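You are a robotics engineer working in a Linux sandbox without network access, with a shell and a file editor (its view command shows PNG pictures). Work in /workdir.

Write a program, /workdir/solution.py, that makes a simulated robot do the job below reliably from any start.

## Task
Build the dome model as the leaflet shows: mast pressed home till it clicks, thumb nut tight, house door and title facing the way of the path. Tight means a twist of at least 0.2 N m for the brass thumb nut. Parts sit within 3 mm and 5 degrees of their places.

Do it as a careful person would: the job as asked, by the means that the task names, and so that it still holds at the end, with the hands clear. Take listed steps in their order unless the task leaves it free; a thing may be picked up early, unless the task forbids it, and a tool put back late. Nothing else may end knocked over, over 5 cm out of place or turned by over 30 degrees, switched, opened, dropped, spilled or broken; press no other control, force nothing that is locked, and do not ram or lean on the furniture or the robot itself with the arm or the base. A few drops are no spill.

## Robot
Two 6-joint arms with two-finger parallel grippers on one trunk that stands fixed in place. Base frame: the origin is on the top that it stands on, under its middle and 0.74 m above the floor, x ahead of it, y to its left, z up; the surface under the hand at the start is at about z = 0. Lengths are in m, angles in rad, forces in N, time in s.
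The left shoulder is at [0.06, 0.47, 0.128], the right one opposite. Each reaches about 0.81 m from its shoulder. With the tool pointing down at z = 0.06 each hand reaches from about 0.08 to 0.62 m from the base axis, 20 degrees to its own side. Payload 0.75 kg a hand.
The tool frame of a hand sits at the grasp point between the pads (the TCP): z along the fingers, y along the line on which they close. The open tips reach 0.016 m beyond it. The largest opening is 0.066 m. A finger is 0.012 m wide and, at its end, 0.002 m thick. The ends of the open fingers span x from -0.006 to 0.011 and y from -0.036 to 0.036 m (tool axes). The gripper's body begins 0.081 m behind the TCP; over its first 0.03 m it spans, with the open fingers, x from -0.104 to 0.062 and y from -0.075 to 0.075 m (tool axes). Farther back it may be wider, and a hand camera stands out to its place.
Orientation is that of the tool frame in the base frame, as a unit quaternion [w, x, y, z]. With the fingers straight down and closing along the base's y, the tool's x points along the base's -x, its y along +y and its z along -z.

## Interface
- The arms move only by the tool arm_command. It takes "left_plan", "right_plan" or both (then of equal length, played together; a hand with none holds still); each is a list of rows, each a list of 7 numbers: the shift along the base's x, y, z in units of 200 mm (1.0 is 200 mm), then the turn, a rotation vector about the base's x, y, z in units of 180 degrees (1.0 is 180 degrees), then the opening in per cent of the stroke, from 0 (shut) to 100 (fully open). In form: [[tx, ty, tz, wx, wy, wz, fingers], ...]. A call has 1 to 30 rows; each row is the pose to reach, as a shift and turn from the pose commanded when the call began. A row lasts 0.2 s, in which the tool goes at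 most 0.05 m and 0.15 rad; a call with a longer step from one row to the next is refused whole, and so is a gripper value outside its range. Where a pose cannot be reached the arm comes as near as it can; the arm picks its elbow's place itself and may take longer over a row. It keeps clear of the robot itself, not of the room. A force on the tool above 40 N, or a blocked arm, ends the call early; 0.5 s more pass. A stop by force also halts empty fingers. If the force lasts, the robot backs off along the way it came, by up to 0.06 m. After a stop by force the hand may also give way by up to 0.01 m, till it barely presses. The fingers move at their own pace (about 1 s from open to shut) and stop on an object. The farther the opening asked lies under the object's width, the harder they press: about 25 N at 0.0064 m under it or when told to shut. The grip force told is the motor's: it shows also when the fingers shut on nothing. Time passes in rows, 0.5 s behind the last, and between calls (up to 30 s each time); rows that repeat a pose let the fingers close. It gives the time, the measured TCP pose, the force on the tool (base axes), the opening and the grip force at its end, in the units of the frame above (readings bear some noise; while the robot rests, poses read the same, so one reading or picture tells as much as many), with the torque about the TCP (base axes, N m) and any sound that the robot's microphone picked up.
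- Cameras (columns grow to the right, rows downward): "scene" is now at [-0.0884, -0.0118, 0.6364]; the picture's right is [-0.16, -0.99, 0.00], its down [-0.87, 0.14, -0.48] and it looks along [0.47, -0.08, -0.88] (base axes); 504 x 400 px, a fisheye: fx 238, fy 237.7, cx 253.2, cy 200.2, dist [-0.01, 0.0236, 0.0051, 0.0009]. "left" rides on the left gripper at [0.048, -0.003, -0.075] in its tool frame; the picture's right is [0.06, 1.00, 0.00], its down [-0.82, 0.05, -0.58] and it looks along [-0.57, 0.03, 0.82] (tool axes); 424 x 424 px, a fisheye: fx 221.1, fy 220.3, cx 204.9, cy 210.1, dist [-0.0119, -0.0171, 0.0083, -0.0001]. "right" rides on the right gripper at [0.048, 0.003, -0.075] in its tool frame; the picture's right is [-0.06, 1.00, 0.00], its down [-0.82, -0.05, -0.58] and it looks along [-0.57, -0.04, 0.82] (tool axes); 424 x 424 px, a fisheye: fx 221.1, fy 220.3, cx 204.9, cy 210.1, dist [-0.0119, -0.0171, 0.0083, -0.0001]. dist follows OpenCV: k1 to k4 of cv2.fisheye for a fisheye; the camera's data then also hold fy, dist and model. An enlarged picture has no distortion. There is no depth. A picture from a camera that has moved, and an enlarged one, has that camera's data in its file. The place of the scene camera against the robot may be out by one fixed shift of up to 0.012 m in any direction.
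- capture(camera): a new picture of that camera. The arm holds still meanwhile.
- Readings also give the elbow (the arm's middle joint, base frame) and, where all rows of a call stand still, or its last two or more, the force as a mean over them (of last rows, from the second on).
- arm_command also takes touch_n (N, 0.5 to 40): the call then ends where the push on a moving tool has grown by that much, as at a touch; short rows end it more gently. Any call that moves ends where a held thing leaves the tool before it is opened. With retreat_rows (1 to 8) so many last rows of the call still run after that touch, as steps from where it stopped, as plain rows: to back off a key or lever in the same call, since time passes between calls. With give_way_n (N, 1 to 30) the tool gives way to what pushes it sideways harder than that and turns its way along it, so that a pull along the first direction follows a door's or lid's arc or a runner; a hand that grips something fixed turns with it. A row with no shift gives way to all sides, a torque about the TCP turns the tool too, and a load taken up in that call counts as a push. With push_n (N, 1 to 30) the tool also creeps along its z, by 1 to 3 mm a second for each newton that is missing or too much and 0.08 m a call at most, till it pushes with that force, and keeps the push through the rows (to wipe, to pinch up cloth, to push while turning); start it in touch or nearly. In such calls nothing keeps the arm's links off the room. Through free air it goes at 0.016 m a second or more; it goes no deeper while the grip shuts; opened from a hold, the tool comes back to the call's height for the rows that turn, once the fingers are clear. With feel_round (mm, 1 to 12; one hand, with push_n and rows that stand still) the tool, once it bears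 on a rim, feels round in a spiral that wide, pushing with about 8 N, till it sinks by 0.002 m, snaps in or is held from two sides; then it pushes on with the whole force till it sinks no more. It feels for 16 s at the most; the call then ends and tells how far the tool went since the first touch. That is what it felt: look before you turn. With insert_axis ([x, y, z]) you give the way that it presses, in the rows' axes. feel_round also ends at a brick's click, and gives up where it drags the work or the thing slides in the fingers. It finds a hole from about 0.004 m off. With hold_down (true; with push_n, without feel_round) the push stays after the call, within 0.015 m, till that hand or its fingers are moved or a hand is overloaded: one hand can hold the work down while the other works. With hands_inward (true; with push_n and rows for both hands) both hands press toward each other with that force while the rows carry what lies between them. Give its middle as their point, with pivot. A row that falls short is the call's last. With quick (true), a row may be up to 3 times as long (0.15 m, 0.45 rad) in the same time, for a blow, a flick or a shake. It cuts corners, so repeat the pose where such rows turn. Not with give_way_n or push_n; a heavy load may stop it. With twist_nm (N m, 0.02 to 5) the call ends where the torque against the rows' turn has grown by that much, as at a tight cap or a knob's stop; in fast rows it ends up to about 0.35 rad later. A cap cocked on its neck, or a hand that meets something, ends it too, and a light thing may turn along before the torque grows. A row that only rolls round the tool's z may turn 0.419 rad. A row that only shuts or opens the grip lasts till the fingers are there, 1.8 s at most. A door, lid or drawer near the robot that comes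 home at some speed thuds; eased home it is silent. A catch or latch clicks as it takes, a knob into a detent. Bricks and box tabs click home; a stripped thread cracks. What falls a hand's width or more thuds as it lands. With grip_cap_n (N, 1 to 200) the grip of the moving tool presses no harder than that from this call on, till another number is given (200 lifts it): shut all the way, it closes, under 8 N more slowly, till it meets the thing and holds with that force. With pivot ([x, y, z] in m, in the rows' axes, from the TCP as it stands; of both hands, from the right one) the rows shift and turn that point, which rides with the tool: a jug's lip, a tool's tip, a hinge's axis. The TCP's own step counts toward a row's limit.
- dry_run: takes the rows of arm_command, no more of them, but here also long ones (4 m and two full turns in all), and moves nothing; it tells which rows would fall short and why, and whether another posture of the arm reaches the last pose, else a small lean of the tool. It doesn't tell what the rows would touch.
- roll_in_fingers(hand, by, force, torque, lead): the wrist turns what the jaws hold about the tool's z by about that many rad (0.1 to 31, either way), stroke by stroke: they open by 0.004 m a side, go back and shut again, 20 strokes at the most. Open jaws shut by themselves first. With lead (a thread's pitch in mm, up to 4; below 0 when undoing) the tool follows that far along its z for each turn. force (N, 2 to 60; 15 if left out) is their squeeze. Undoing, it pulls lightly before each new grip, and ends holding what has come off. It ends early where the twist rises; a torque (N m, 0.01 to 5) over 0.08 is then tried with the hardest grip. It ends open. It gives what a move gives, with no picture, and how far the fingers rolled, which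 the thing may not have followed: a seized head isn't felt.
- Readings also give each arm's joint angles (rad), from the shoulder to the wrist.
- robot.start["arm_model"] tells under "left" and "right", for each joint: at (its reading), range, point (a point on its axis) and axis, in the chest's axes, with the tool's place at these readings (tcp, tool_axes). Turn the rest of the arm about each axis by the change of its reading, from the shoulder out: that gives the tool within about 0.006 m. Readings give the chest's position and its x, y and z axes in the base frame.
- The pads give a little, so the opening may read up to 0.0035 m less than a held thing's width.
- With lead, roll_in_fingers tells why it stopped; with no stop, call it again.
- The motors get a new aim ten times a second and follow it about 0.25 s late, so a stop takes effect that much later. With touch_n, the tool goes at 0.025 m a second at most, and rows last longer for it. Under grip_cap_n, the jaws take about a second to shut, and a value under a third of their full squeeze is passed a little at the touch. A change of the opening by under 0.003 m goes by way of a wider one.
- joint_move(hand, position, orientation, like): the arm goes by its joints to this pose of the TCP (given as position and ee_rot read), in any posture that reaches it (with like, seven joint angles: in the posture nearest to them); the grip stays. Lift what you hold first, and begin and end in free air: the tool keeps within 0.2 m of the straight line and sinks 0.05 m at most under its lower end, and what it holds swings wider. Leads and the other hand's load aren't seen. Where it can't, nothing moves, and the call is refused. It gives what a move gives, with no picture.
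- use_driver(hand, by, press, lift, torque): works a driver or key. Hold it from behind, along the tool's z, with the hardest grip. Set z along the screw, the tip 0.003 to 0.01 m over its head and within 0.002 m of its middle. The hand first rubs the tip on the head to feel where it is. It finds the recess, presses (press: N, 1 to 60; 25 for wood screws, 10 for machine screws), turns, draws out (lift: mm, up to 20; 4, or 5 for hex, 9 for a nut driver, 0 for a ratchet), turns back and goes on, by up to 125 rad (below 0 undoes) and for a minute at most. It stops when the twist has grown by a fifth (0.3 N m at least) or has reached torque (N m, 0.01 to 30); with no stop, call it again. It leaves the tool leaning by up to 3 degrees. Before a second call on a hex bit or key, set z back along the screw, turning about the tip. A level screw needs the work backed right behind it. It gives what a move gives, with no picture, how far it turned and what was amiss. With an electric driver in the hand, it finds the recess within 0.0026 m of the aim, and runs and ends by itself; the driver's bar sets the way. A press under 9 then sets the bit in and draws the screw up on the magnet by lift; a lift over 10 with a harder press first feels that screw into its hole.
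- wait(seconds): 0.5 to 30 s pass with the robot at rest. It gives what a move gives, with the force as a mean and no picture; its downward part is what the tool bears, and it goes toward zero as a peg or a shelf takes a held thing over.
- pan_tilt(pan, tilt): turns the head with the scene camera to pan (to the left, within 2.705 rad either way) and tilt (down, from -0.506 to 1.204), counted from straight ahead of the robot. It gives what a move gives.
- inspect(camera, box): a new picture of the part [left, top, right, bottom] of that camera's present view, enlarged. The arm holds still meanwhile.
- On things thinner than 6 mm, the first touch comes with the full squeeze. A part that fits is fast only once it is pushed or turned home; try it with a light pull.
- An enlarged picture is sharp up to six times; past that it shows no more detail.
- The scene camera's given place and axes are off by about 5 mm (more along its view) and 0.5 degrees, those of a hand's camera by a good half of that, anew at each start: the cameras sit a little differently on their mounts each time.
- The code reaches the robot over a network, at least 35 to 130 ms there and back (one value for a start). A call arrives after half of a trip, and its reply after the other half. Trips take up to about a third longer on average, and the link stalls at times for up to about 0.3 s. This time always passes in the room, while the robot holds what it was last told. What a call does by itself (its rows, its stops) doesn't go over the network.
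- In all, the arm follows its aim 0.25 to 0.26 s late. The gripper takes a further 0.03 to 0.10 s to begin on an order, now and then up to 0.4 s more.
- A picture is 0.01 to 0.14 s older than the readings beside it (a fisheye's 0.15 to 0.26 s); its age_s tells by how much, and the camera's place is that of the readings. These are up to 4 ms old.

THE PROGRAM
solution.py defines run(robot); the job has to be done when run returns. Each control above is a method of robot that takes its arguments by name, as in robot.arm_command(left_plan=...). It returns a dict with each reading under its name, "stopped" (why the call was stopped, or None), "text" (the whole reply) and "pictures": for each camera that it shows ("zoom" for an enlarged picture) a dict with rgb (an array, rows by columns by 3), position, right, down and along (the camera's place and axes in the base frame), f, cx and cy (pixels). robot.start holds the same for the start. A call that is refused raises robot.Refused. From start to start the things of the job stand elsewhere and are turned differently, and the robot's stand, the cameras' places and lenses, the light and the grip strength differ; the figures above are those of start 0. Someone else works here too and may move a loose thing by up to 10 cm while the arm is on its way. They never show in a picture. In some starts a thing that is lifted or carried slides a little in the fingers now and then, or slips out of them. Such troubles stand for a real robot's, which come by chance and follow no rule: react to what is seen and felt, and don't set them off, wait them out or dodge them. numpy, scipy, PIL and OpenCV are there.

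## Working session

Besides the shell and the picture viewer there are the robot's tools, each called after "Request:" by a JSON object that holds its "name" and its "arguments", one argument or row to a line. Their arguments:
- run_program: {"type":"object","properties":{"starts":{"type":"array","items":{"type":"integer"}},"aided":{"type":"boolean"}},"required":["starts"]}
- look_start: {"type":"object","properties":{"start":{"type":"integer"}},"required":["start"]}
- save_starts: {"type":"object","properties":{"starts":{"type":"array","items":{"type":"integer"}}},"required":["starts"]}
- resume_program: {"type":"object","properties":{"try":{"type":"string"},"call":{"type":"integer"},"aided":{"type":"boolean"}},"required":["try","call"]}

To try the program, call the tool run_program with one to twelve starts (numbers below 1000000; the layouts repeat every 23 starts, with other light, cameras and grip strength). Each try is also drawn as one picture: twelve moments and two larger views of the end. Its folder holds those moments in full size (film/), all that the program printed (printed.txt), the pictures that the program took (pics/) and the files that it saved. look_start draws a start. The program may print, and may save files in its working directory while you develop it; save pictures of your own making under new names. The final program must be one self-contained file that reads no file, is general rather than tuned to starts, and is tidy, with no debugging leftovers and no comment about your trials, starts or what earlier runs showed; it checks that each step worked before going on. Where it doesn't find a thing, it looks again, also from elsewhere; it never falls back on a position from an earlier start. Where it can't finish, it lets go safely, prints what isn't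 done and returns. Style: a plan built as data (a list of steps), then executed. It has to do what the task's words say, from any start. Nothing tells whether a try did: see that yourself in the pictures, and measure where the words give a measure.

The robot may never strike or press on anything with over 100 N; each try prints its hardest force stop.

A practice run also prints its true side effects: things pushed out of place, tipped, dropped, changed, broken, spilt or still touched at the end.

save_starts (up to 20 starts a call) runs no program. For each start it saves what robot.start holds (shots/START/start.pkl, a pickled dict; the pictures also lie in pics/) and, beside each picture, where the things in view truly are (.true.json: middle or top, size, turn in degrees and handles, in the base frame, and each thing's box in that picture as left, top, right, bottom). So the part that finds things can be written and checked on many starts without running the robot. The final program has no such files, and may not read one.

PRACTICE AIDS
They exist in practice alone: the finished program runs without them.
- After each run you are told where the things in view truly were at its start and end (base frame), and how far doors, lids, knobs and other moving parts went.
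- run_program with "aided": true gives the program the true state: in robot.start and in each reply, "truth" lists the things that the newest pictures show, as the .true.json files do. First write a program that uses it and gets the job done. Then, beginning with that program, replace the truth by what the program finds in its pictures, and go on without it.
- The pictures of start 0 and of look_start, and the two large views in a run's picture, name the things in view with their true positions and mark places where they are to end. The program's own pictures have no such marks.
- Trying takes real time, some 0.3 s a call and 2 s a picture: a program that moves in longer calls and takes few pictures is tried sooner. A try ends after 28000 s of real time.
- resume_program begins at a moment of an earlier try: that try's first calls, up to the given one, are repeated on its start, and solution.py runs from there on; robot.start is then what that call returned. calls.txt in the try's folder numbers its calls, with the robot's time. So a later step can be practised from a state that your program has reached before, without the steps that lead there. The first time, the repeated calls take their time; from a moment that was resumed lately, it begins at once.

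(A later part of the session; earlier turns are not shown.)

```bash
cd /workdir; ls; ls src dev; wc -l src/*; cat src/10_geometry.py src/20_shapes.py
```

```text
__pycache__
dev
pics
runs
shots
solution.py
src
start0
v
dev:
an1.py
an2.py
an3.py
an4.py
an5.py
an6.py
an7.py
an8.py
base0.py
base1.py
base2.py
c_board.py
c_finger.py
c_finger2.py
c_finger3.py
c_parts.py
c_parts2.py
c_rack.py
debug.py
e1.py
e2.py
e3.py
e4.py
e5.py
e6.py
e7.py
kit.py
mk.sh
mont.py
old_handover.py.txt
ortho.py
p7.sh
sh.py
t1.py
t2.py
t3.py
t4.py
t5.py
t6.py
t7.py

src:
10_geometry.py
20_shapes.py
25_parts.py
27_kinds.py
30_fit.py
35_find.py
40_kinematics.py
45_arm.py
50_rig.py
60_plan.py
70_work.py
  118 src/10_geometry.py
   90 src/20_shapes.py
  118 src/25_parts.py
   57 src/27_kinds.py
  255 src/30_fit.py
   96 src/35_find.py
   79 src/40_kinematics.py
  158 src/45_arm.py
  161 src/50_rig.py
  239 src/60_plan.py
  150 src/70_work.py
 1521 total
import collections
import functools
import itertools
import operator

import cv2
import numpy as np
from scipy.linalg import block_diag
from scipy.spatial import cKDTree
from scipy.spatial.transform import Rotation

MM = 0.001
DEG = np.pi / 180
X, Y, UP = np.eye(3)
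FIRST = operator.itemgetter(0)


# ---------------------------------------------------------------- geometry

def rot(vector):
    return cv2.Rodrigues(np.asarray(vector, float))[0]


def rotvec(R):
    return Rotation.from_matrix(R[:3, :3]).as_rotvec()


def squared_up(axes):
    """The rotation whose columns are nearest to these three axes."""
    u, _, v = np.linalg.svd(np.array(axes, float).T)
    return u @ v


def cross(a, b):
    return np.array([a[1] * b[2] - a[2] * b[1], a[2] * b[0] - a[0] * b[2], a[0] * b[1] - a[1] * b[0]])


def pose(R=None, t=(0, 0, 0)):
    T = np.eye(4)
    T[:3, 3] = t
    if R is not None:
        T[:3, :3] = R[:3, :3]
    return T


def shift(x=0.0, y=0.0, z=0.0):
    return pose(None, (x, y, z))


def turn_x(angle):
    return pose(rot((angle, 0, 0)))


def turn_y(angle):
    return pose(rot((0, angle, 0)))


def turn_z(angle):
    return pose(rot((0, 0, angle)))


def inv(T):
    return pose(T[:3, :3].T, -T[:3, :3].T @ T[:3, 3])


def apply(T, points):
    return np.asarray(points, float) @ T[:3, :3].T + T[:3, 3]


def nudge(six):
    """The pose of a shift (first three numbers) and a rotation vector (last three)."""
    return pose(rot(six[3:]), six[:3])


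def six_of(T):
    return np.r_[T[:3, 3], rotvec(T)]


def norm(v):
    return float(np.linalg.norm(v))


def unit(v):
    v = np.asarray(v, float)
    return v / np.maximum(np.linalg.norm(v, axis=-1, keepdims=True), 1e-12)


def wrap(angle, period=2 * np.pi):
    return (angle + period / 2) % period - period / 2


def heading(v):
    return float(np.arctan2(v[1], v[0]))


def angle_between(a, b):
    return float(np.arctan2(norm(cross(a, b)), np.dot(a, b)))


def swing(a, b):
    """The smallest rotation that takes direction a to direction b."""
    return rot(unit(cross(a, b)) * angle_between(a, b))


def spread(xy, z, tilt, yaw):
    """The covariance of a pose in its own axes, from standard deviations in mm and degrees."""
    return np.diag([xy * MM, xy * MM, z * MM, tilt * DEG, tilt * DEG, yaw * DEG]) ** 2


def spread_about(T, cov):
    """The covariance of a body's pose in its own axes, from that of a frame which is at T on the body."""
    R = T[:3, :3]
    carry = np.block([[R, np.cross(T[:3, 3], R.T).T], [np.zeros((3, 3)), R]])
    return carry @ cov @ carry.T


def ball(centre, radius):
    return centre + radius * np.vstack([np.eye(3), -np.eye(3)])


# ---------------------------------------------------------------- shapes (all sizes in mm)

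PAINT = {
    "table": (118, 121, 119), "lawn": (98, 122, 66), "sand": (196, 183, 150), "pine": (228, 186, 125),
    "orange": (236, 126, 58), "grey": (122, 122, 124), "ply": (205, 155, 92), "burnt": (128, 88, 62),
    "walnut": (132, 78, 50), "steel": (235, 235, 232), "white": (225, 224, 212), "brass": (100, 75, 28),
    "teal": (50, 122, 117), "yellow": (190, 160, 40), "roof": (180, 96, 70), "dark": (34, 34, 36),
    "navy": (50, 54, 84), "green": (66, 130, 68), "red": (190, 62, 48), "black": (30, 29, 27),
}


class Shape:
    """A surface of flat convex faces, each a pair of corner points and paint."""

    def __init__(self, faces):
        tris, paints, found = [], [], {}
        for corners, paint in faces:
            corners = np.asarray(corners, float) * MM
            normal = unit(np.cross(corners, np.roll(corners, -1, 0)).sum(0))
            for i in range(1, len(corners) - 1):
                tris.append(corners[[0, i, i + 1]])
                paints.append(PAINT[paint])
            for a, b in zip(corners, np.roll(corners, -1, 0)):
                key = frozenset((tuple(np.round(a, 7)), tuple(np.round(b, 7))))
                if len(key) == 2:
                    found.setdefault(key, (a, b, []))[2].append((corners.mean(0), normal, paint))
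        self.tris, self.paints = np.array(tris), np.array(paints, float)
        edges = list(found.values())
        self.ends = np.array([(a, b) for a, b, _ in edges])
        self.wings = np.array([(f[0][0], f[-1][0]) for _, _, f in edges])
        self.sharp = np.array([len(f) != 2 or f[0][2] != f[1][2] or abs(f[0][1] @ f[1][1]) < 0.87
                               for _, _, f in edges])
        self.points = np.unique(np.round(self.tris.reshape(-1, 3), 5), axis=0)

    @functools.cache
    def cloud(self, spacing=3 * MM):
        """Points all over the surface, about that far apart."""
        points = []
        for a, b, c in self.tris:
            steps = [np.linspace(0, 1, int(length / spacing * 1.5) + 2) for length in (max(norm(b - a), norm(c - a)), norm(c - b))]
            s, t = (grid.reshape(-1, 1) for grid in np.meshgrid(*steps))
            points.append(a + s * (b - a + t * (c - b)))
        points = np.concatenate([self.points, *points])
        return points[np.unique(np.round(points / spacing), axis=0, return_index=True)[1]]


def rectangle(width, depth, z):
    return np.array([(-1, -1, 0), (1, -1, 0), (1, 1, 0), (-1, 1, 0)]) * (width / 2, depth / 2, 0) + (0, 0, z)


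def circle(radius, z, sides=32):
    a = np.arange(sides) * 2 * np.pi / sides
    return np.c_[radius * np.cos(a), radius * np.sin(a), np.full(sides, z)]


def loft(rings, paint, capped=True):
    """The faces that join a row of rings; paint is one name, or one for each band."""
    paints = [paint] * (len(rings) - 1) if isinstance(paint, str) else paint
    faces = [(rings[0], paints[0]), (rings[-1], paints[-1])] if capped else []
    for low, high, band in zip(rings, rings[1:], paints):
        faces += [([low[i - 1], low[i], high[i], high[i - 1]], band) for i in range(len(low))]
    return faces


def block(width, depth, low, high, paint):
    return loft([rectangle(width, depth, low), rectangle(width, depth, high)], paint)


def tube(outer, inner, low, high, paint, sides=32, bore=None):
    rings = [circle(r, z, sides) for r, z in ((outer, low), (outer, high), (inner, high), (inner, low), (outer, low))]
    return loft(rings, [paint, paint, bore or paint, paint], capped=False)


def slab(width, depth, low, high, bevel, paint):
    """A block whose upper and lower edges are bevelled."""
    sizes = ((bevel, low), (0, low + bevel), (0, high - bevel), (bevel, high))
    return loft([rectangle(width - 2 * e, depth - 2 * e, z) for e, z in sizes], paint)


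def pocket(width, depth, wall, height, flare, lead, paint):
    """Four walls round a rectangular hole whose mouth widens by flare over the depth lead."""
    sizes = ((wall, 0), (wall, height), (flare, height), (0, height - lead), (0, 0))
    return loft([rectangle(width + 2 * e, depth + 2 * e, z) for e, z in sizes], paint, capped=False)


def put(faces, x=0.0, y=0.0, z=0.0, yaw=0.0):
    T = shift(x, y, z) @ turn_z(yaw * DEG)
    return [(apply(T, corners), paint) for corners, paint in faces]
```

```bash
cd /workdir; cat src/25_parts.py src/27_kinds.py
```

```text
LAWN = 20.0
RIB_RADIUS, RIB_ANGLES = 105.0, 22.5 + 45.0 * np.arange(8)
HOUSE_AT, TITLE_AT = (0.0, -50.0), (106.0, -119.0)
RED_TREE_AT, GREEN_TREES_AT = (-126.0, -111.0), ((-126.0, 111.0), (126.0, 111.0))
STAND_TOP, RACK_ROW, HOLDER_TITLE_AT = 9.0, 34.0 * (np.arange(8) - 3.5), (0.0, -60.0)


def board_faces():
    """The origin is in the middle of the lawn; the path runs toward -y."""
    faces = slab(300, 269.7, -18, 0, 1.5, "pine")
    faces += [(rectangle(293.7, 263.4, 0.02), "lawn"), (circle(91.3, 0.06, 64), "sand")]
    faces += put([(rectangle(17, 51.7, 0.04), "sand")], -8.1, -105.85)
    for angle in RIB_ANGLES:
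        faces += put(put(pocket(14.8, 6.8, 3.55, 12, 1.2, 3, "orange"), RIB_RADIUS), yaw=angle)
    faces += pocket(14.6, 14.6, 4.05, 16, 1.3, 3, "orange")
    faces += put(pocket(45, 37, 3.2, 6, 1.1, 2.5, "grey"), *HOUSE_AT)
    faces += put(pocket(61, 5, 3.2, 8, 1.0, 2.5, "grey"), *TITLE_AT)
    for place in (RED_TREE_AT, *GREEN_TREES_AT):
        faces += put(tube(10.05, 4.25, 0, 13, "grey", 24, "dark"), *place)
    return faces


def rack_faces():
    """The origin is in the middle of the row of pockets for the ribs' feet; their heads lie toward -x."""
    faces = put(slab(112.6, 273.5, -8, 0, 1, "pine"), -39) + put(slab(10, 272, 108.5, 118, 0.8, "pine"), -83.3)
    for y in (-130.3, 130.3):
        faces += put(block(10, 10, 0, 108.5, "pine"), -83.3, y)
    for y in RACK_ROW:
        faces += put(pocket(14.9, 6.6, 3.25, 10, 1.2, 3, "grey"), 0, y)
        for side in (-5.7, 5.7):
            faces += put(block(9.9, 4.1, 118, 123.75, "grey"), -83.3, y + side)
    return faces


def holder_faces():
    """The origin is under the mast."""
    faces = put(slab(72, 280, -8, 0, 1, "pine"), 0, 60) + pocket(14.8, 14.8, 3.27, 15, 1.2, 3, "grey")
    faces += put(pocket(61.3, 5.2, 3.2, 9, 1, 2.5, "grey"), *HOLDER_TITLE_AT)
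    for y in (60, 120, 180):
        faces += put(tube(9.85, 4.3, 0, 12, "grey", 24, "dark"), 0, y)
    return faces


def house_faces():
    """The door is in the wall toward -y."""
    gables = [np.array([(x, -18, 32), (x, 18, 32), (x, 0, 46)]) for x in (-22, 22)]
    faces = block(44, 36, 0, 32, "yellow") + loft(gables, "roof")
    return faces + put(block(9, 1, 7.1, 24.2, "dark"), -9, -18) + put(block(11, 1, 15.1, 24.2, "dark"), 9, -18)


def mast_faces():
    stud = loft([circle(3, 128, 16), circle(3, 150, 16), circle(2, 151, 16)], "steel")
    return block(14, 14, 0, 112.8, "walnut") + block(9, 9, 112.8, 128, "walnut")[1:] + stud


def hub_faces():
    def tooth(slot, z):
        sin, cos = np.sin(22.5 * DEG), np.cos(22.5 * DEG)
        (x0, y0), (x1, y1) = ((r * cos + slot * sin, r * sin - slot * cos) for r in (12.45, 27.6))
        return np.array([(x0, y0, z), (x1, y1, z), (28, 0, z), (x1, -y1, z), (x0, -y0, z)])

    faces = loft([circle(28, 0), circle(28, 5)], "orange") + pocket(10, 10, 5, 18.5, 0.01, 1, "orange")
    for k in range(8):
        faces += put(loft([tooth(3.4, 5), tooth(3.4, 14.8), tooth(4.6, 18.5)], "orange")[1:], yaw=45 * k)
    return faces


def rib_faces():
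    """The origin is under the foot; x points out of the dome."""
    outer = [(7, 0), (7, 22), (5, 41), (1, 56), (-4.45, 69), (-13.4, 84.8), (-26.7, 100.4), (-41, 112.4), (-56, 121),
             (-72, 127.3), (-90, 131.1)]
    inner = [(-7, 0), (-7.3, 22), (-8.8, 38), (-12.5, 52), (-17.1, 63), (-23.9, 75), (-37, 91), (-49, 100.7),
             (-62, 108.4), (-74.5, 113.5), (-74.5, 118)]
    ledge, chin = (-13.4, 100.4), (-90, 118)
    pieces = [[inner[i], outer[i], outer[i + 1], inner[i + 1]] for i in range(10)]
    pieces += [[outer[5], ledge, outer[6]], [inner[10], outer[10], chin]]
    rim = outer[:6] + [ledge] + outer[6:] + [chin] + inner[::-1]
    faces = [([(x, y, z) for x, z in piece], "ply") for piece in pieces for y in (-3, 3)]
    return faces + loft([[(x, y, z) for x, z in rim] for y in (-3, 3)], "burnt", capped=False)


def title_faces():
    """The print is on the face toward -y."""
    sheet = [(x, -2.03, z) for x, z in ((-28, 11), (28, 11), (28, 33), (-28, 33))]
    return block(60, 4, 0, 34, "white") + [(sheet, "navy")]


def tree_faces(paint):
    trunk = loft([circle(3, 0, 16), circle(3.8, 1, 16), circle(3.8, 33, 16)], "burnt")
    crown = ((7, 33), (16, 38), (18, 44.3), (18, 58.3), (14, 69), (5, 76))
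    return trunk + loft([circle(r, z, 9) for r, z in crown], paint)


# Cuts through a finger, in the tool's axes: z, least x, greatest x, inner y, outer y (y from the pad outward).
FINGER_CUTS = np.array([(-80, -20.5, 23.5, 7, 24), (-62, -23.8, 29.7, 7, 22), (-54, -25.7, 31.9, 6.6, 21.5),
                        (-47, -23.5, 25.9, 5.9, 22), (-43, -22.2, 21.8, 5.5, 23.1), (-33, -18.8, 18.1, 4.8, 23),
                        (16, -2, 8, 0.3, 1.7)])


def finger_faces(side):
    return loft([[(x0, side * y0, z), (x1, side * y0, z), (x1, side * y1, z), (x0, side * y1, z)]
                 for z, x0, x1, y0, y1 in FINGER_CUTS], "black")


def palm_faces():
    """The rail of the fingers, the two cameras and the wrist, in the tool's axes."""
    boxes = ((-36, 26, 152, -108, -80), (26, 62, 24, -100, -70), (-113, -30, 44, -145, -90), (-35, 35, 64, -235, -108))
    return [face for x0, x1, depth, low, high in boxes for face in put(block(x1 - x0, depth, low, high, "black"), (x0 + x1) / 2)]


def stand_faces(shoulders):
    """The robot's post and the feet of its arms."""
    faces = loft([circle(r, z, 12) for r, z in ((52, 0), (52, 20), (24, 25), (24, 560))], "black")
    for x, y, _ in shoulders:
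        faces += put(loft([circle(r, z, 12) for r, z in ((90, 0), (90, 75), (65, 80), (65, 160))], "black"), x / MM, y / MM)
    return faces


class Kind:
    """What is known of one kind of thing, in its own axes and in mm.

    keys: the paints to search for. ups: the directions that may point up when it lies at rest; it may be set down
    with the first of them up. turns: how often it looks the same in one turn about z; flips: whether it does so
    upside down. pinches: the ways to hold it, best first, each a point, the closing direction and the width.
    marks: the points that must meet their places as it goes in; entry: how far above its seat that begins.
    sign: the faces of something on it that is easier to make out than the thing itself.
    """

    def __init__(self, faces, keys, ups=(UP,), turns=1, flips=False, pinches=(), marks=((0, 0, 0),), entry=0, sign=None):
        self.shape, self.keys, self.turns = Shape(faces), keys, turns
        points = Shape(sign or faces).points
        low, high = points.min(0), points.max(0)
        self.middle = (low + high) / 2
        self.radius = np.linalg.norm(points - self.middle, axis=1).max()
        self.rests = [self._resting(up) for up in ups]
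        self.height = max(apply(rest, points)[:, 2].max() for rest in self.rests)
        sides = [np.eye(4)] + [shift(z=high[2]) @ turn_x(np.pi)] * flips
        self.likes = [turn_z(2 * np.pi * k / turns) @ side for k in range(turns) for side in sides]
        self.pinches = [(np.array(point) * MM, unit(axis), width * MM) for point, axis, width in pinches]
        self.marks, self.entry = np.array(marks) * MM, entry * MM

    def _resting(self, up):
        """The pose in which it lies on the level z = 0 with its middle over the origin."""
        T = turn_x(np.pi) if up[2] == -1 else pose(swing(up, UP))
        return shift(*-apply(T, self.middle)[:2], -apply(T, self.shape.points)[:, 2].min()) @ T


def leaflet_faces():
    return loft([apply(turn_y(32 * DEG), rectangle(1, 426, z)) for z in np.linspace(0, 302, 11)], "white")


BOARD = Kind(board_faces(), ["lawn", "sand"])
RACK = Kind(rack_faces(), ["pine", "ply"])
HOLDER = Kind(holder_faces(), ["walnut"], sign=mast_faces())
LEAFLET = Kind(leaflet_faces(), ["white"])
HOUSE = Kind(house_faces(), ["roof", "yellow"], (UP, X, -X, Y, -Y),
             pinches=[((0, 0, 21), X, 44), ((0, 0, 21), Y, 36)], marks=rectangle(44, 36, 0), entry=6)
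MAST = Kind(mast_faces(), ["walnut"], (X, UP), 4, pinches=[((0, 0, z), X, 14) for z in (95, 65, 35)], entry=16)
HUB = Kind(hub_faces(), ["orange"], (UP, -UP), 4, pinches=[((0, 0, 10), X, 56), ((0, 0, 10), X + Y, 56)], entry=15)
RIB = Kind(rib_faces(), ["ply"], (Y, -Y),
           pinches=[((x, 0, z), Y, 6) for x, z in ((-21, 90), (-41, 104), (-8, 60), (-62, 116), (0, 35))]
           + [((-2, 0, 39), (1, 0, 0.16), 14), ((-46, 0, 106.5), (0.63, 0, 0.78), 14)],
           marks=[(0, 0, 0), (-82, 0, 118)], entry=13.5)
DISC = Kind(tube(26, 3.45, 0, 8, "white", bore="dark"), ["white"], turns=12, flips=True,
            pinches=[((0, 0, 4), X, 52)], entry=19.5)
NUT = Kind(tube(14.8, 3.5, 0, 10.3, "brass", 24, "dark"), ["brass"], turns=12, flips=True,
           pinches=[((0, 0, 5), X, 29.6)], entry=2)
RING = Kind(tube(90, 80, 0, 10, "teal", 64), ["teal"], turns=16, flips=True,
            pinches=[((85, 0, 5), X, 10)], marks=circle(85, 0, 4), entry=10)
TITLE = Kind(title_faces(), ["white", "navy"], (UP, Y, -Y),
             pinches=[((0, 0, 24), Y, 4), ((0, 0, 20), X, 60)], marks=[(-30, 0, 0), (30, 0, 0)], entry=8)
RED_TREE, GREEN_TREE = (Kind(tree_faces(paint), [paint], (X, UP, -UP), 9, pinches=[((0, 0, 51), Y, 35)], entry=13)
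                        for paint in ("red", "green"))
```

```bash
cd /workdir; cat src/30_fit.py src/35_find.py
```

```text
# ---------------------------------------------------------------- fitting shapes to pictures

class Body:
    """A rigid thing with a pose in the frame of its parent (none: the world, whose z = 0 is the table)."""

    def __init__(self, name, shape=None, T=None, parent=None):
        self.name, self.shape, self.parent = name, shape, parent
        self.T = np.eye(4) if T is None else T

    @property
    def world(self):
        return self.T if self.parent is None else self.parent.world @ self.T

    @property
    def at(self):
        return self.world[:3, 3]

    def chain(self):
        return [self] + (self.parent.chain() if self.parent else [])

    def attach(self, parent, world=None):
        world = self.world if world is None else world
        self.parent, self.T = parent, inv(parent.world) @ world if parent else world


class View:
    """A picture with its lens; eye is the body that stands for the camera."""

    def __init__(self, picture, eye):
        self.rgb, self.eye = np.ascontiguousarray(picture["rgb"]), eye
        self.focal = np.array([picture["f"], picture.get("fy", picture["f"])], float)
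        self.centre = np.array([picture["cx"], picture["cy"]], float)
        self.dist = picture.get("dist")
        self.size = np.array(self.rgb.shape[1::-1])
        self.smooth = cv2.GaussianBlur(self.rgb.astype(np.float32), (0, 0), 0.7)

    def _bend(self, angle):
        return 1 + sum(k * angle ** (2 * i + 2) for i, k in enumerate(self.dist))

    def project(self, points):
        """Pixels of points that are given in the camera's axes."""
        if self.dist is None:
            return points[..., :2] / np.maximum(points[..., 2:], 1e-4) * self.focal + self.centre
        off = np.maximum(np.linalg.norm(points[..., :2], axis=-1, keepdims=True), 1e-9)
        angle = np.minimum(np.arctan2(off, points[..., 2:]), 1.4)
        return points[..., :2] / off * angle * self._bend(angle) * self.focal + self.centre

    def rays(self, pixels):
        flat = (np.asarray(pixels, float) - self.centre) / self.focal
        if self.dist is None:
            return unit(np.concatenate([flat, np.ones_like(flat[..., :1])], -1))
        angle = off = np.linalg.norm(flat, axis=-1, keepdims=True)
        for _ in range(6):
            angle = off / self._bend(np.minimum(angle, 1.4))
        return np.concatenate([unit(flat) * np.sin(angle), np.cos(angle)], -1)

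    def pixels(self, points):
        return self.project(apply(inv(self.eye.world), points))

    def on_level(self, pixels, z):
        """Where the rays of these pixels meet the level z of the world."""
        T = self.eye.world
        rays = self.rays(pixels) @ T[:3, :3].T
        return T[:3, 3] + rays * (z - T[2, 3]) / np.minimum(rays[..., 2:], -1e-3)

    def inside(self, pixels, margin=3):
        ok = ((pixels > margin) & (pixels < self.size - 1 - margin)).all(-1)
        return ok & (np.linalg.norm((pixels - self.centre) / self.focal, axis=-1) < (1.0 if self.dist is not None else 1.7))

    def colours(self, pixels):
        grid = np.asarray(pixels, np.float32).reshape(len(pixels), -1, 2)
        taken = cv2.remap(self.smooth, grid, None, cv2.INTER_LINEAR, borderMode=cv2.BORDER_REPLICATE)
        return taken.reshape(*np.shape(pixels)[:-1], 3)


def first_hits(tris, rays):
    """For each ray from the origin, the distance to the nearest triangle and its index (-1: none)."""
    sides = np.cross(np.roll(tris, -1, 1), np.roll(tris, -2, 1))
    volume = (tris[:, 0] * sides[:, 0]).sum(1)
    usable = (np.abs(volume) > 1e-16) & (tris[..., 2] > 0).any(1)
    sides /= np.where(usable, volume, 1)[:, None, None]
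    flat = tris[..., :2] / np.maximum(tris[..., 2:], 1e-6)
    low, high = flat.min(1), flat.max(1)
    spots = rays[:, :2] / np.maximum(rays[:, 2:], 1e-6)
    nearness, index = np.zeros(len(rays)), np.full(len(rays), -1)
    splits = max(1, int(np.sqrt(len(rays) / 120)))
    for strip in np.array_split(np.argsort(spots[:, 0]), splits):
        for tile in np.array_split(strip[np.argsort(spots[strip, 1])], splits):
            near = np.flatnonzero(usable & (high >= spots[tile].min(0)).all(1) & (low <= spots[tile].max(0)).all(1))
            if len(near):
                a, b, c = (sides[near, i] @ rays[tile].T for i in range(3))
                hit = (a + b + c) * ((a >= 0) & (b >= 0) & (c >= 0))
                nearness[tile] = hit.max(0)
                index[tile] = np.where(nearness[tile] > 0, near[hit.argmax(0)], -1)
    return 1 / np.maximum(nearness, 1e-3), index


def tone(rgb):
    """Log brightness and two log colour ratios: steps in these do not depend on exposure or colour cast."""
    r, g, b = np.moveaxis(np.log(np.maximum(rgb, 0) + 10.0), -1, 0)
    return np.stack([(r + g + b) / 3, r - g, (r + g) / 2 - b], -1)


class Outline:
    """Points on the edges of some bodies that a view should show, with the step in tone across each."""

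    def __init__(self, view, bodies, scene, most=450):
        self.view, self.bodies = view, bodies
        to_eye = inv(view.eye.world)
        found = [self._candidates(body, to_eye @ body.world, most) for body in bodies]
        self.owner = np.concatenate([np.full(len(f[0]), i) for i, f in enumerate(found)])
        self.local, self.along, self.edge = (np.concatenate(x) for x in zip(*found))
        self.step = np.zeros((len(self.owner), 3))
        if not len(self.owner):
            return
        scene = [body for body in dict.fromkeys([*bodies, *scene]) if body is not view.eye.parent]
        tris = np.concatenate([apply(to_eye @ body.world, body.shape.tris) for body in scene])
        paints = np.concatenate([body.shape.paints for body in scene])
        normals = unit(np.cross(tris[:, 1] - tris[:, 0], tris[:, 2] - tris[:, 0]))
        normals *= -np.sign((normals * tris[:, 0]).sum(1, keepdims=True))
        lit = paints * (0.48 + 0.52 * np.clip(normals @ to_eye[:3, 2], -0.3, 1))[:, None]
        tones = tone(np.vstack([lit, PAINT["table"]]))
        points, pixels, across = self.place()
        rays = np.concatenate([unit(points), view.rays(pixels - 1.5 * across), view.rays(pixels + 1.5 * across)])
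        depth, index = (x.reshape(3, -1) for x in first_hits(tris, rays))
        self.step = tones[index[2]] - tones[index[1]]
        same = (np.abs(self.step).sum(1) < 0.01) & (np.abs((normals[index[1]] * normals[index[2]]).sum(1)) > 0.9)
        finger = (paints[index[1:]] == PAINT["black"]).all(-1) & (index[1:] >= 0)
        own = np.array([(body.shape.paints[0] == PAINT["black"]).all() for body in bodies])[self.owner]
        keep = (depth[0] > np.linalg.norm(points, axis=1) - 0.6 * MM) & ~same & (own | ~finger.any(0))
        for name in ("owner", "local", "along", "edge", "step"):
            setattr(self, name, getattr(self, name)[keep])

    def _candidates(self, body, T, most):
        shape, view = body.shape, self.view
        ends, wings = apply(T, shape.ends), apply(T, shape.wings)
        side = np.einsum("ej,ewj->ew", np.cross(ends[:, 0], ends[:, 1]), wings)
        drawn = np.flatnonzero((shape.sharp | (side[:, 0] * side[:, 1] > 0)) & (ends[..., 2] > 0.01).any(1))
        lengths = np.arccos(np.clip((unit(ends[drawn, 0]) * unit(ends[drawn, 1])).sum(1), -1, 1)) * view.focal[0]
        marks = np.cumsum(lengths)
        spots = np.arange(1.5, marks[-1] if len(marks) else 0, 3.0)
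        which = np.searchsorted(marks, spots)
        part, edge = 1 - (marks[which] - spots) / lengths[which], drawn[which]
        along = shape.ends[edge, 1] - shape.ends[edge, 0]
        local = shape.ends[edge, 0] + part[:, None] * along
        points = apply(T, local)
        seen = np.flatnonzero(view.inside(view.project(points)) & (points[:, 2] > 0.02))
        seen = seen[::len(seen) // (2 * most) + 1]
        return local[seen], unit(along[seen]), np.c_[edge, part][seen]

    def place(self):
        """The points in the camera's axes, their pixels, and the picture's direction across each edge."""
        to_eye = inv(self.view.eye.world)
        T = np.array([to_eye @ body.world for body in self.bodies])[self.owner]
        points = np.einsum("nij,nj->ni", T[:, :3, :3], self.local) + T[:, :3, 3]
        pixels = self.view.project(points)
        along = unit(self.view.project(points + 1e-5 * np.einsum("nij,nj->ni", T[:, :3, :3], self.along)) - pixels)
        return points, pixels, along[:, ::-1] * (-1, 1)

    def search(self, pixels, across, reach, choices=4):
        """The likeliest edges in the picture across each point: their offsets in pixels and their merits."""
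        steps = np.arange(-reach - 3, reach + 4)
        lines = pixels[:, None] + steps[:, None] * across[:, None]
        beside = across[:, None, ::-1] * (1, -1)
        colours = sum(self.view.colours(lines + k * beside) for k in (-1.2, 0, 1.2)) / 3
        slope = np.linalg.norm(colours[:, 3:-1] - colours[:, 1:-3], axis=2)
        before, here, after = slope[:, :-2], slope[:, 1:-1], slope[:, 2:]
        tones = tone(colours)
        seen, step = (tones[:, 5:-1] + tones[:, 6:] - tones[:, 1:-5] - tones[:, :-6]) / 2, self.step[:, None]
        colour = np.linalg.norm(step[..., 1:], axis=2, keepdims=True)
        loose = 0.3 * colour + 0.2 * np.abs(seen[..., :1])
        slack = np.concatenate([0.35 + 0.4 * np.abs(step[..., :1]) + 0 * loose, 0.12 + loose, 0.15 + loose], 2)
        merit = np.exp(-0.5 * (((seen - 0.9 * step) / slack) ** 2).sum(2))
        merit *= np.clip((np.linalg.norm(seen, axis=2) - 0.06) / 0.15, 0, 1) * np.clip((here - 3) / 8, 0, 1)
        merit *= (here >= before) & (here > after) & self.view.inside(lines[:, 3:-3], 1)
        offsets = steps[3:-3] + np.clip(0.5 * (before - after) / np.minimum(before - 2 * here + after, -1e-6), -0.5, 0.5)
        best = np.argsort(-merit, axis=1)[:, :choices]
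        return np.take_along_axis(offsets, best, 1), np.take_along_axis(merit, best, 1)

    def slopes(self, points, pixels, across, free):
        """How far each point moves across its edge, in pixels, for small moves of the free bodies."""
        eye = self.view.eye.world
        push = np.stack([((self.view.project(points + 1e-6 * e) - pixels) * across).sum(1) for e in np.eye(3)], 1)
        push, places = push @ eye[:3, :3].T / 1e-6, apply(eye, points)
        columns = []
        for body in free:
            sign = np.array([body in b.chain() for b in self.bodies], float)[self.owner] - (body in self.view.eye.chain())
            T = body.world
            columns.append(sign[:, None] * np.c_[push @ T[:3, :3], np.cross(places - T[:3, 3], push) @ T[:3, :3]])
        return np.concatenate(columns, 1)


class Fit:
    """Moves the free bodies until the edges of the wanted ones lie on those in the pictures.

    free gives the covariance of each body's present pose, in its own axes; scene lists what else may hide an edge.
    """

    def __init__(self, views, wanted, free, scene=(), reaches=(24, 8, 4), tries=6):
        self.free, self.rng = list(free), np.random.default_rng(0)
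        self.scale = block_diag(*(np.linalg.cholesky(free[body]) for body in self.free))
        first = [body.T.copy() for body in self.free]
        for stage, reach in enumerate(reaches):
            if stage < 2:
                self.outlines = [o for o in (Outline(v, wanted, scene) for v in views) if len(o.owner)]
            if not self.outlines:
                self.hit, self.owner, self.cov, self.score = np.zeros(0), np.zeros(0), self.scale @ self.scale.T, 0.0
                break
            moved = np.concatenate([six_of(inv(T) @ body.T) for T, body in zip(first, self.free)])
            change = self.scale @ self._solve(reach, np.linalg.solve(self.scale, moved), tries if stage == 0 else 1)
            for body, six in zip(self.free, change.reshape(-1, 6)):
                body.T = body.T @ nudge(six)
        self.wanted = list(wanted)

    def _solve(self, reach, moved, tries):
        rows = []
        for outline in self.outlines:
            points, pixels, across = outline.place()
            rows.append((outline.slopes(points, pixels, across, self.free) @ self.scale,
                         *outline.search(pixels, across, reach), outline.owner))
        J, offsets, merits, self.owner = (np.concatenate(x) for x in zip(*rows))
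        best = None
        for attempt in range(tries):
            x = np.zeros(len(moved))
            widths = np.geomspace(max(reach * 0.5, 1.0), 0.7, 9 if reach > 5 else 4)
            if attempt:
                x = self.rng.normal(size=len(x))
                x *= min(1.0, 0.45 * reach / max(np.sqrt(np.mean((J @ x) ** 2)), 1e-9))
                widths = np.geomspace(max(reach * 0.25, 1.0), 0.7, 9)
            for width in widths:
                weights = merits * np.exp(-0.5 * ((offsets - (J @ x)[:, None]) / width) ** 2)
                weights /= weights.sum(1, keepdims=True) + 0.06
                trust = 0.15 / (width ** 2 + 0.5)
                info = trust * (J.T * weights.sum(1)) @ J + np.eye(len(x))
                x = np.linalg.solve(info, trust * J.T @ (weights * offsets).sum(1) - moved)
            near = (merits * np.exp(-0.5 * ((offsets - (J @ x)[:, None]) / 1.2) ** 2)).max(1)
            score = np.log1p(near / 0.1).sum() - 2 * ((x + moved) ** 2).sum()
            if best is None or score > best[0]:
                best = score, x, info, near
        self.score, x, info, near = best
        self.hit = near > 0.06
        self.cov = self.scale @ np.linalg.solve(info, self.scale.T)
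        return x

    def support(self, body):
        """The share of the body's visible edges that the pictures bear out."""
        hits = self.hit[self.owner == self.wanted.index(body)]
        return float(hits.sum() / (len(hits) + 8))

    def doubt(self, body):
        """The covariance that is left of a free body's pose."""
        i = 6 * self.free.index(body)
        return self.cov[i:i + 6, i:i + 6]


# ---------------------------------------------------------------- searching pictures by colour

TABLE_GRID = np.stack(np.meshgrid(np.arange(-0.06, 0.74, 0.0025), np.arange(-0.66, 0.66, 0.0025), indexing="ij"), -1)


def on_table(z):
    return np.dstack([TABLE_GRID, np.full(TABLE_GRID.shape[:2], z)])


def white_balance(view):
    """The factors that give the table, the commonest thing in view, its known colour."""
    pixels = view.pixels(on_table(0.0)[30:230:3, 30:-30:3])
    colours = view.colours(pixels)[view.inside(pixels)]
    tones = tone(colours)
    centre = np.median(tones, axis=0)
    for width in (0.3, 0.15, 0.1):
        near = np.linalg.norm((tones - centre) * (0.3, 1, 1), axis=1) < width
        centre = np.median(tones[near], axis=0)
    return np.array(PAINT["table"]) / np.median(colours[near], axis=0)


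def likeness(tones, paint):
    """How well these tones agree with a paint, lit or in shade: 0 to 1."""
    own = tone(np.array(paint, float))
    off = tones - own
    off[..., 0] -= np.clip(off[..., 0], -0.3, 0.15)
    hue = unit(own[1:])
    off[..., 1:] -= 0.6 * (off[..., 1:] @ hue)[..., None] * hue * min(1.0, norm(own[1:]) / 0.4)
    return np.exp(-0.5 * ((off / (0.16, *[0.06 + 0.06 * norm(own[1:])] * 2)) ** 2).sum(-1))


def exposure(whole, close):
    """How much brighter the whole view shows what is in an enlarged picture from the same camera."""
    pixels = np.stack(np.meshgrid(*(np.linspace(0.1, 0.9, 20) * size for size in close.size)), -1)
    return np.median((whole.colours(whole.project(close.rays(pixels))) + 1) / (close.colours(pixels) + 1))


class Search:
    """Looks by colour for a thing, with what stands in it, in one view; covers are triangles that hide it."""

    def __init__(self, view, balance, group, covers):
        self.view, self.balance, self.kind = view, balance, group[0].kind
        self.tris = np.concatenate([apply(inv(group[0].world) @ member.world, member.shape.tris) for member in group])
        paints = np.concatenate([member.shape.paints for member in group])
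        self.paints, self.painted = np.unique(paints, axis=0, return_inverse=True)
        covers = apply(inv(view.eye.world), covers)
        self.covered = np.zeros(view.size[::-1], np.uint8)
        for corners in view.project(covers[(unit(covers)[..., 2] > 0.4).all(1)]):
            cv2.fillConvexPoly(self.covered, np.round(corners).astype(np.int32), 1)

    def _sample(self, pixels):
        """The tones at these pixels, whether each is open to view, and how like the thing's key paints it is."""
        tones = tone(self.view.colours(pixels) * self.balance)
        column, row = np.moveaxis(np.clip(np.round(pixels), 0, self.view.size - 1).astype(int), -1, 0)
        clear = self.view.inside(pixels, 0) & (self.covered[row, column] == 0)
        keyed = np.max([likeness(tones, PAINT[key]) for key in self.kind.keys], axis=0) * clear
        return tones, clear, keyed.astype(np.float32)

    def spots(self, count):
        """Places where a blob of the thing's colours and size shows, best first."""
        points = on_table(0.4 * self.kind.height)
        size = max(1, int(self.kind.radius / 0.025))
        like = cv2.blur(self._sample(self.view.pixels(points))[2], (size, size))[::size, ::size]
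        width = self.kind.radius / 0.0025 / size * (0.75 if self.kind is RING else 0.55)
        heat = cv2.GaussianBlur(like, (0, 0), width) - 0.8 * cv2.GaussianBlur(like, (0, 0), 2 * width)
        peaks = (heat == cv2.dilate(heat, np.ones((2 * int(width) + 1,) * 2))) & (heat > 0.002)
        return points[::size, ::size][peaks][np.argsort(-heat[peaks])[:count]]

    def guesses(self, spot, level, cells=48, slide=12):
        """For each way of resting on the level near the spot: poses with how well their colours match, best first."""
        view, kind = self.view, self.kind
        to_eye, pixel = inv(view.eye.world), view.pixels(spot)
        pitch = 2.4 * kind.radius / norm(apply(to_eye, spot)) * view.focal[0] / cells
        steps = (np.arange(cells + 2 * slide) - (cells + 2 * slide - 1) / 2) * pitch
        grid = pixel + np.stack(np.meshgrid(steps, steps), -1)
        rays = view.rays(grid[slide:-slide, slide:-slide]).reshape(-1, 3)
        tones, clear, keyed = self._sample(grid)
        likes = [np.where(clear, likeness(tones, paint), 0.25).astype(np.float32) for paint in self.paints]
        for rest in kind.rests:
            height, found = level + apply(rest, kind.middle)[2], []
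            yaws = (-24, 25, 6) if kind is LEAFLET else (0, 360 / (kind.turns if abs(rest[2, 2]) > 0.99 else 1) - 1, 12)
            for yaw in np.arange(*yaws) * DEG:
                T = shift(*view.on_level(pixel, height)[:2], level) @ turn_z(yaw) @ rest
                index = first_hits(apply(to_eye @ T, self.tris), rays)[1].reshape(cells, cells)
                masks = [((self.painted.ravel()[index] == i) & (index >= 0)).astype(np.float32) for i in range(len(likes))]
                weights = np.array([mask.sum() for mask in masks]) ** 0.8 + 1e-6
                halo = cv2.dilate(sum(masks), np.ones((7, 7))) - cv2.dilate(sum(masks), np.ones((3, 3)))
                score = -0.7 * cv2.matchTemplate(keyed, halo / (halo.sum() + 1), cv2.TM_CCORR)
                for like, mask, weight in zip(likes, masks, weights / weights.sum()):
                    score += float(weight) * cv2.matchTemplate(like, mask / max(mask.sum(), 1), cv2.TM_CCORR)
                _, best, _, place = cv2.minMaxLoc(score)
                T[:3, 3] += view.on_level(pixel + (np.array(place) - slide) * pitch, height) - view.on_level(pixel, height)
                found.append((best, T))
            yield sorted(found, key=lambda pair: -pair[0])
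```

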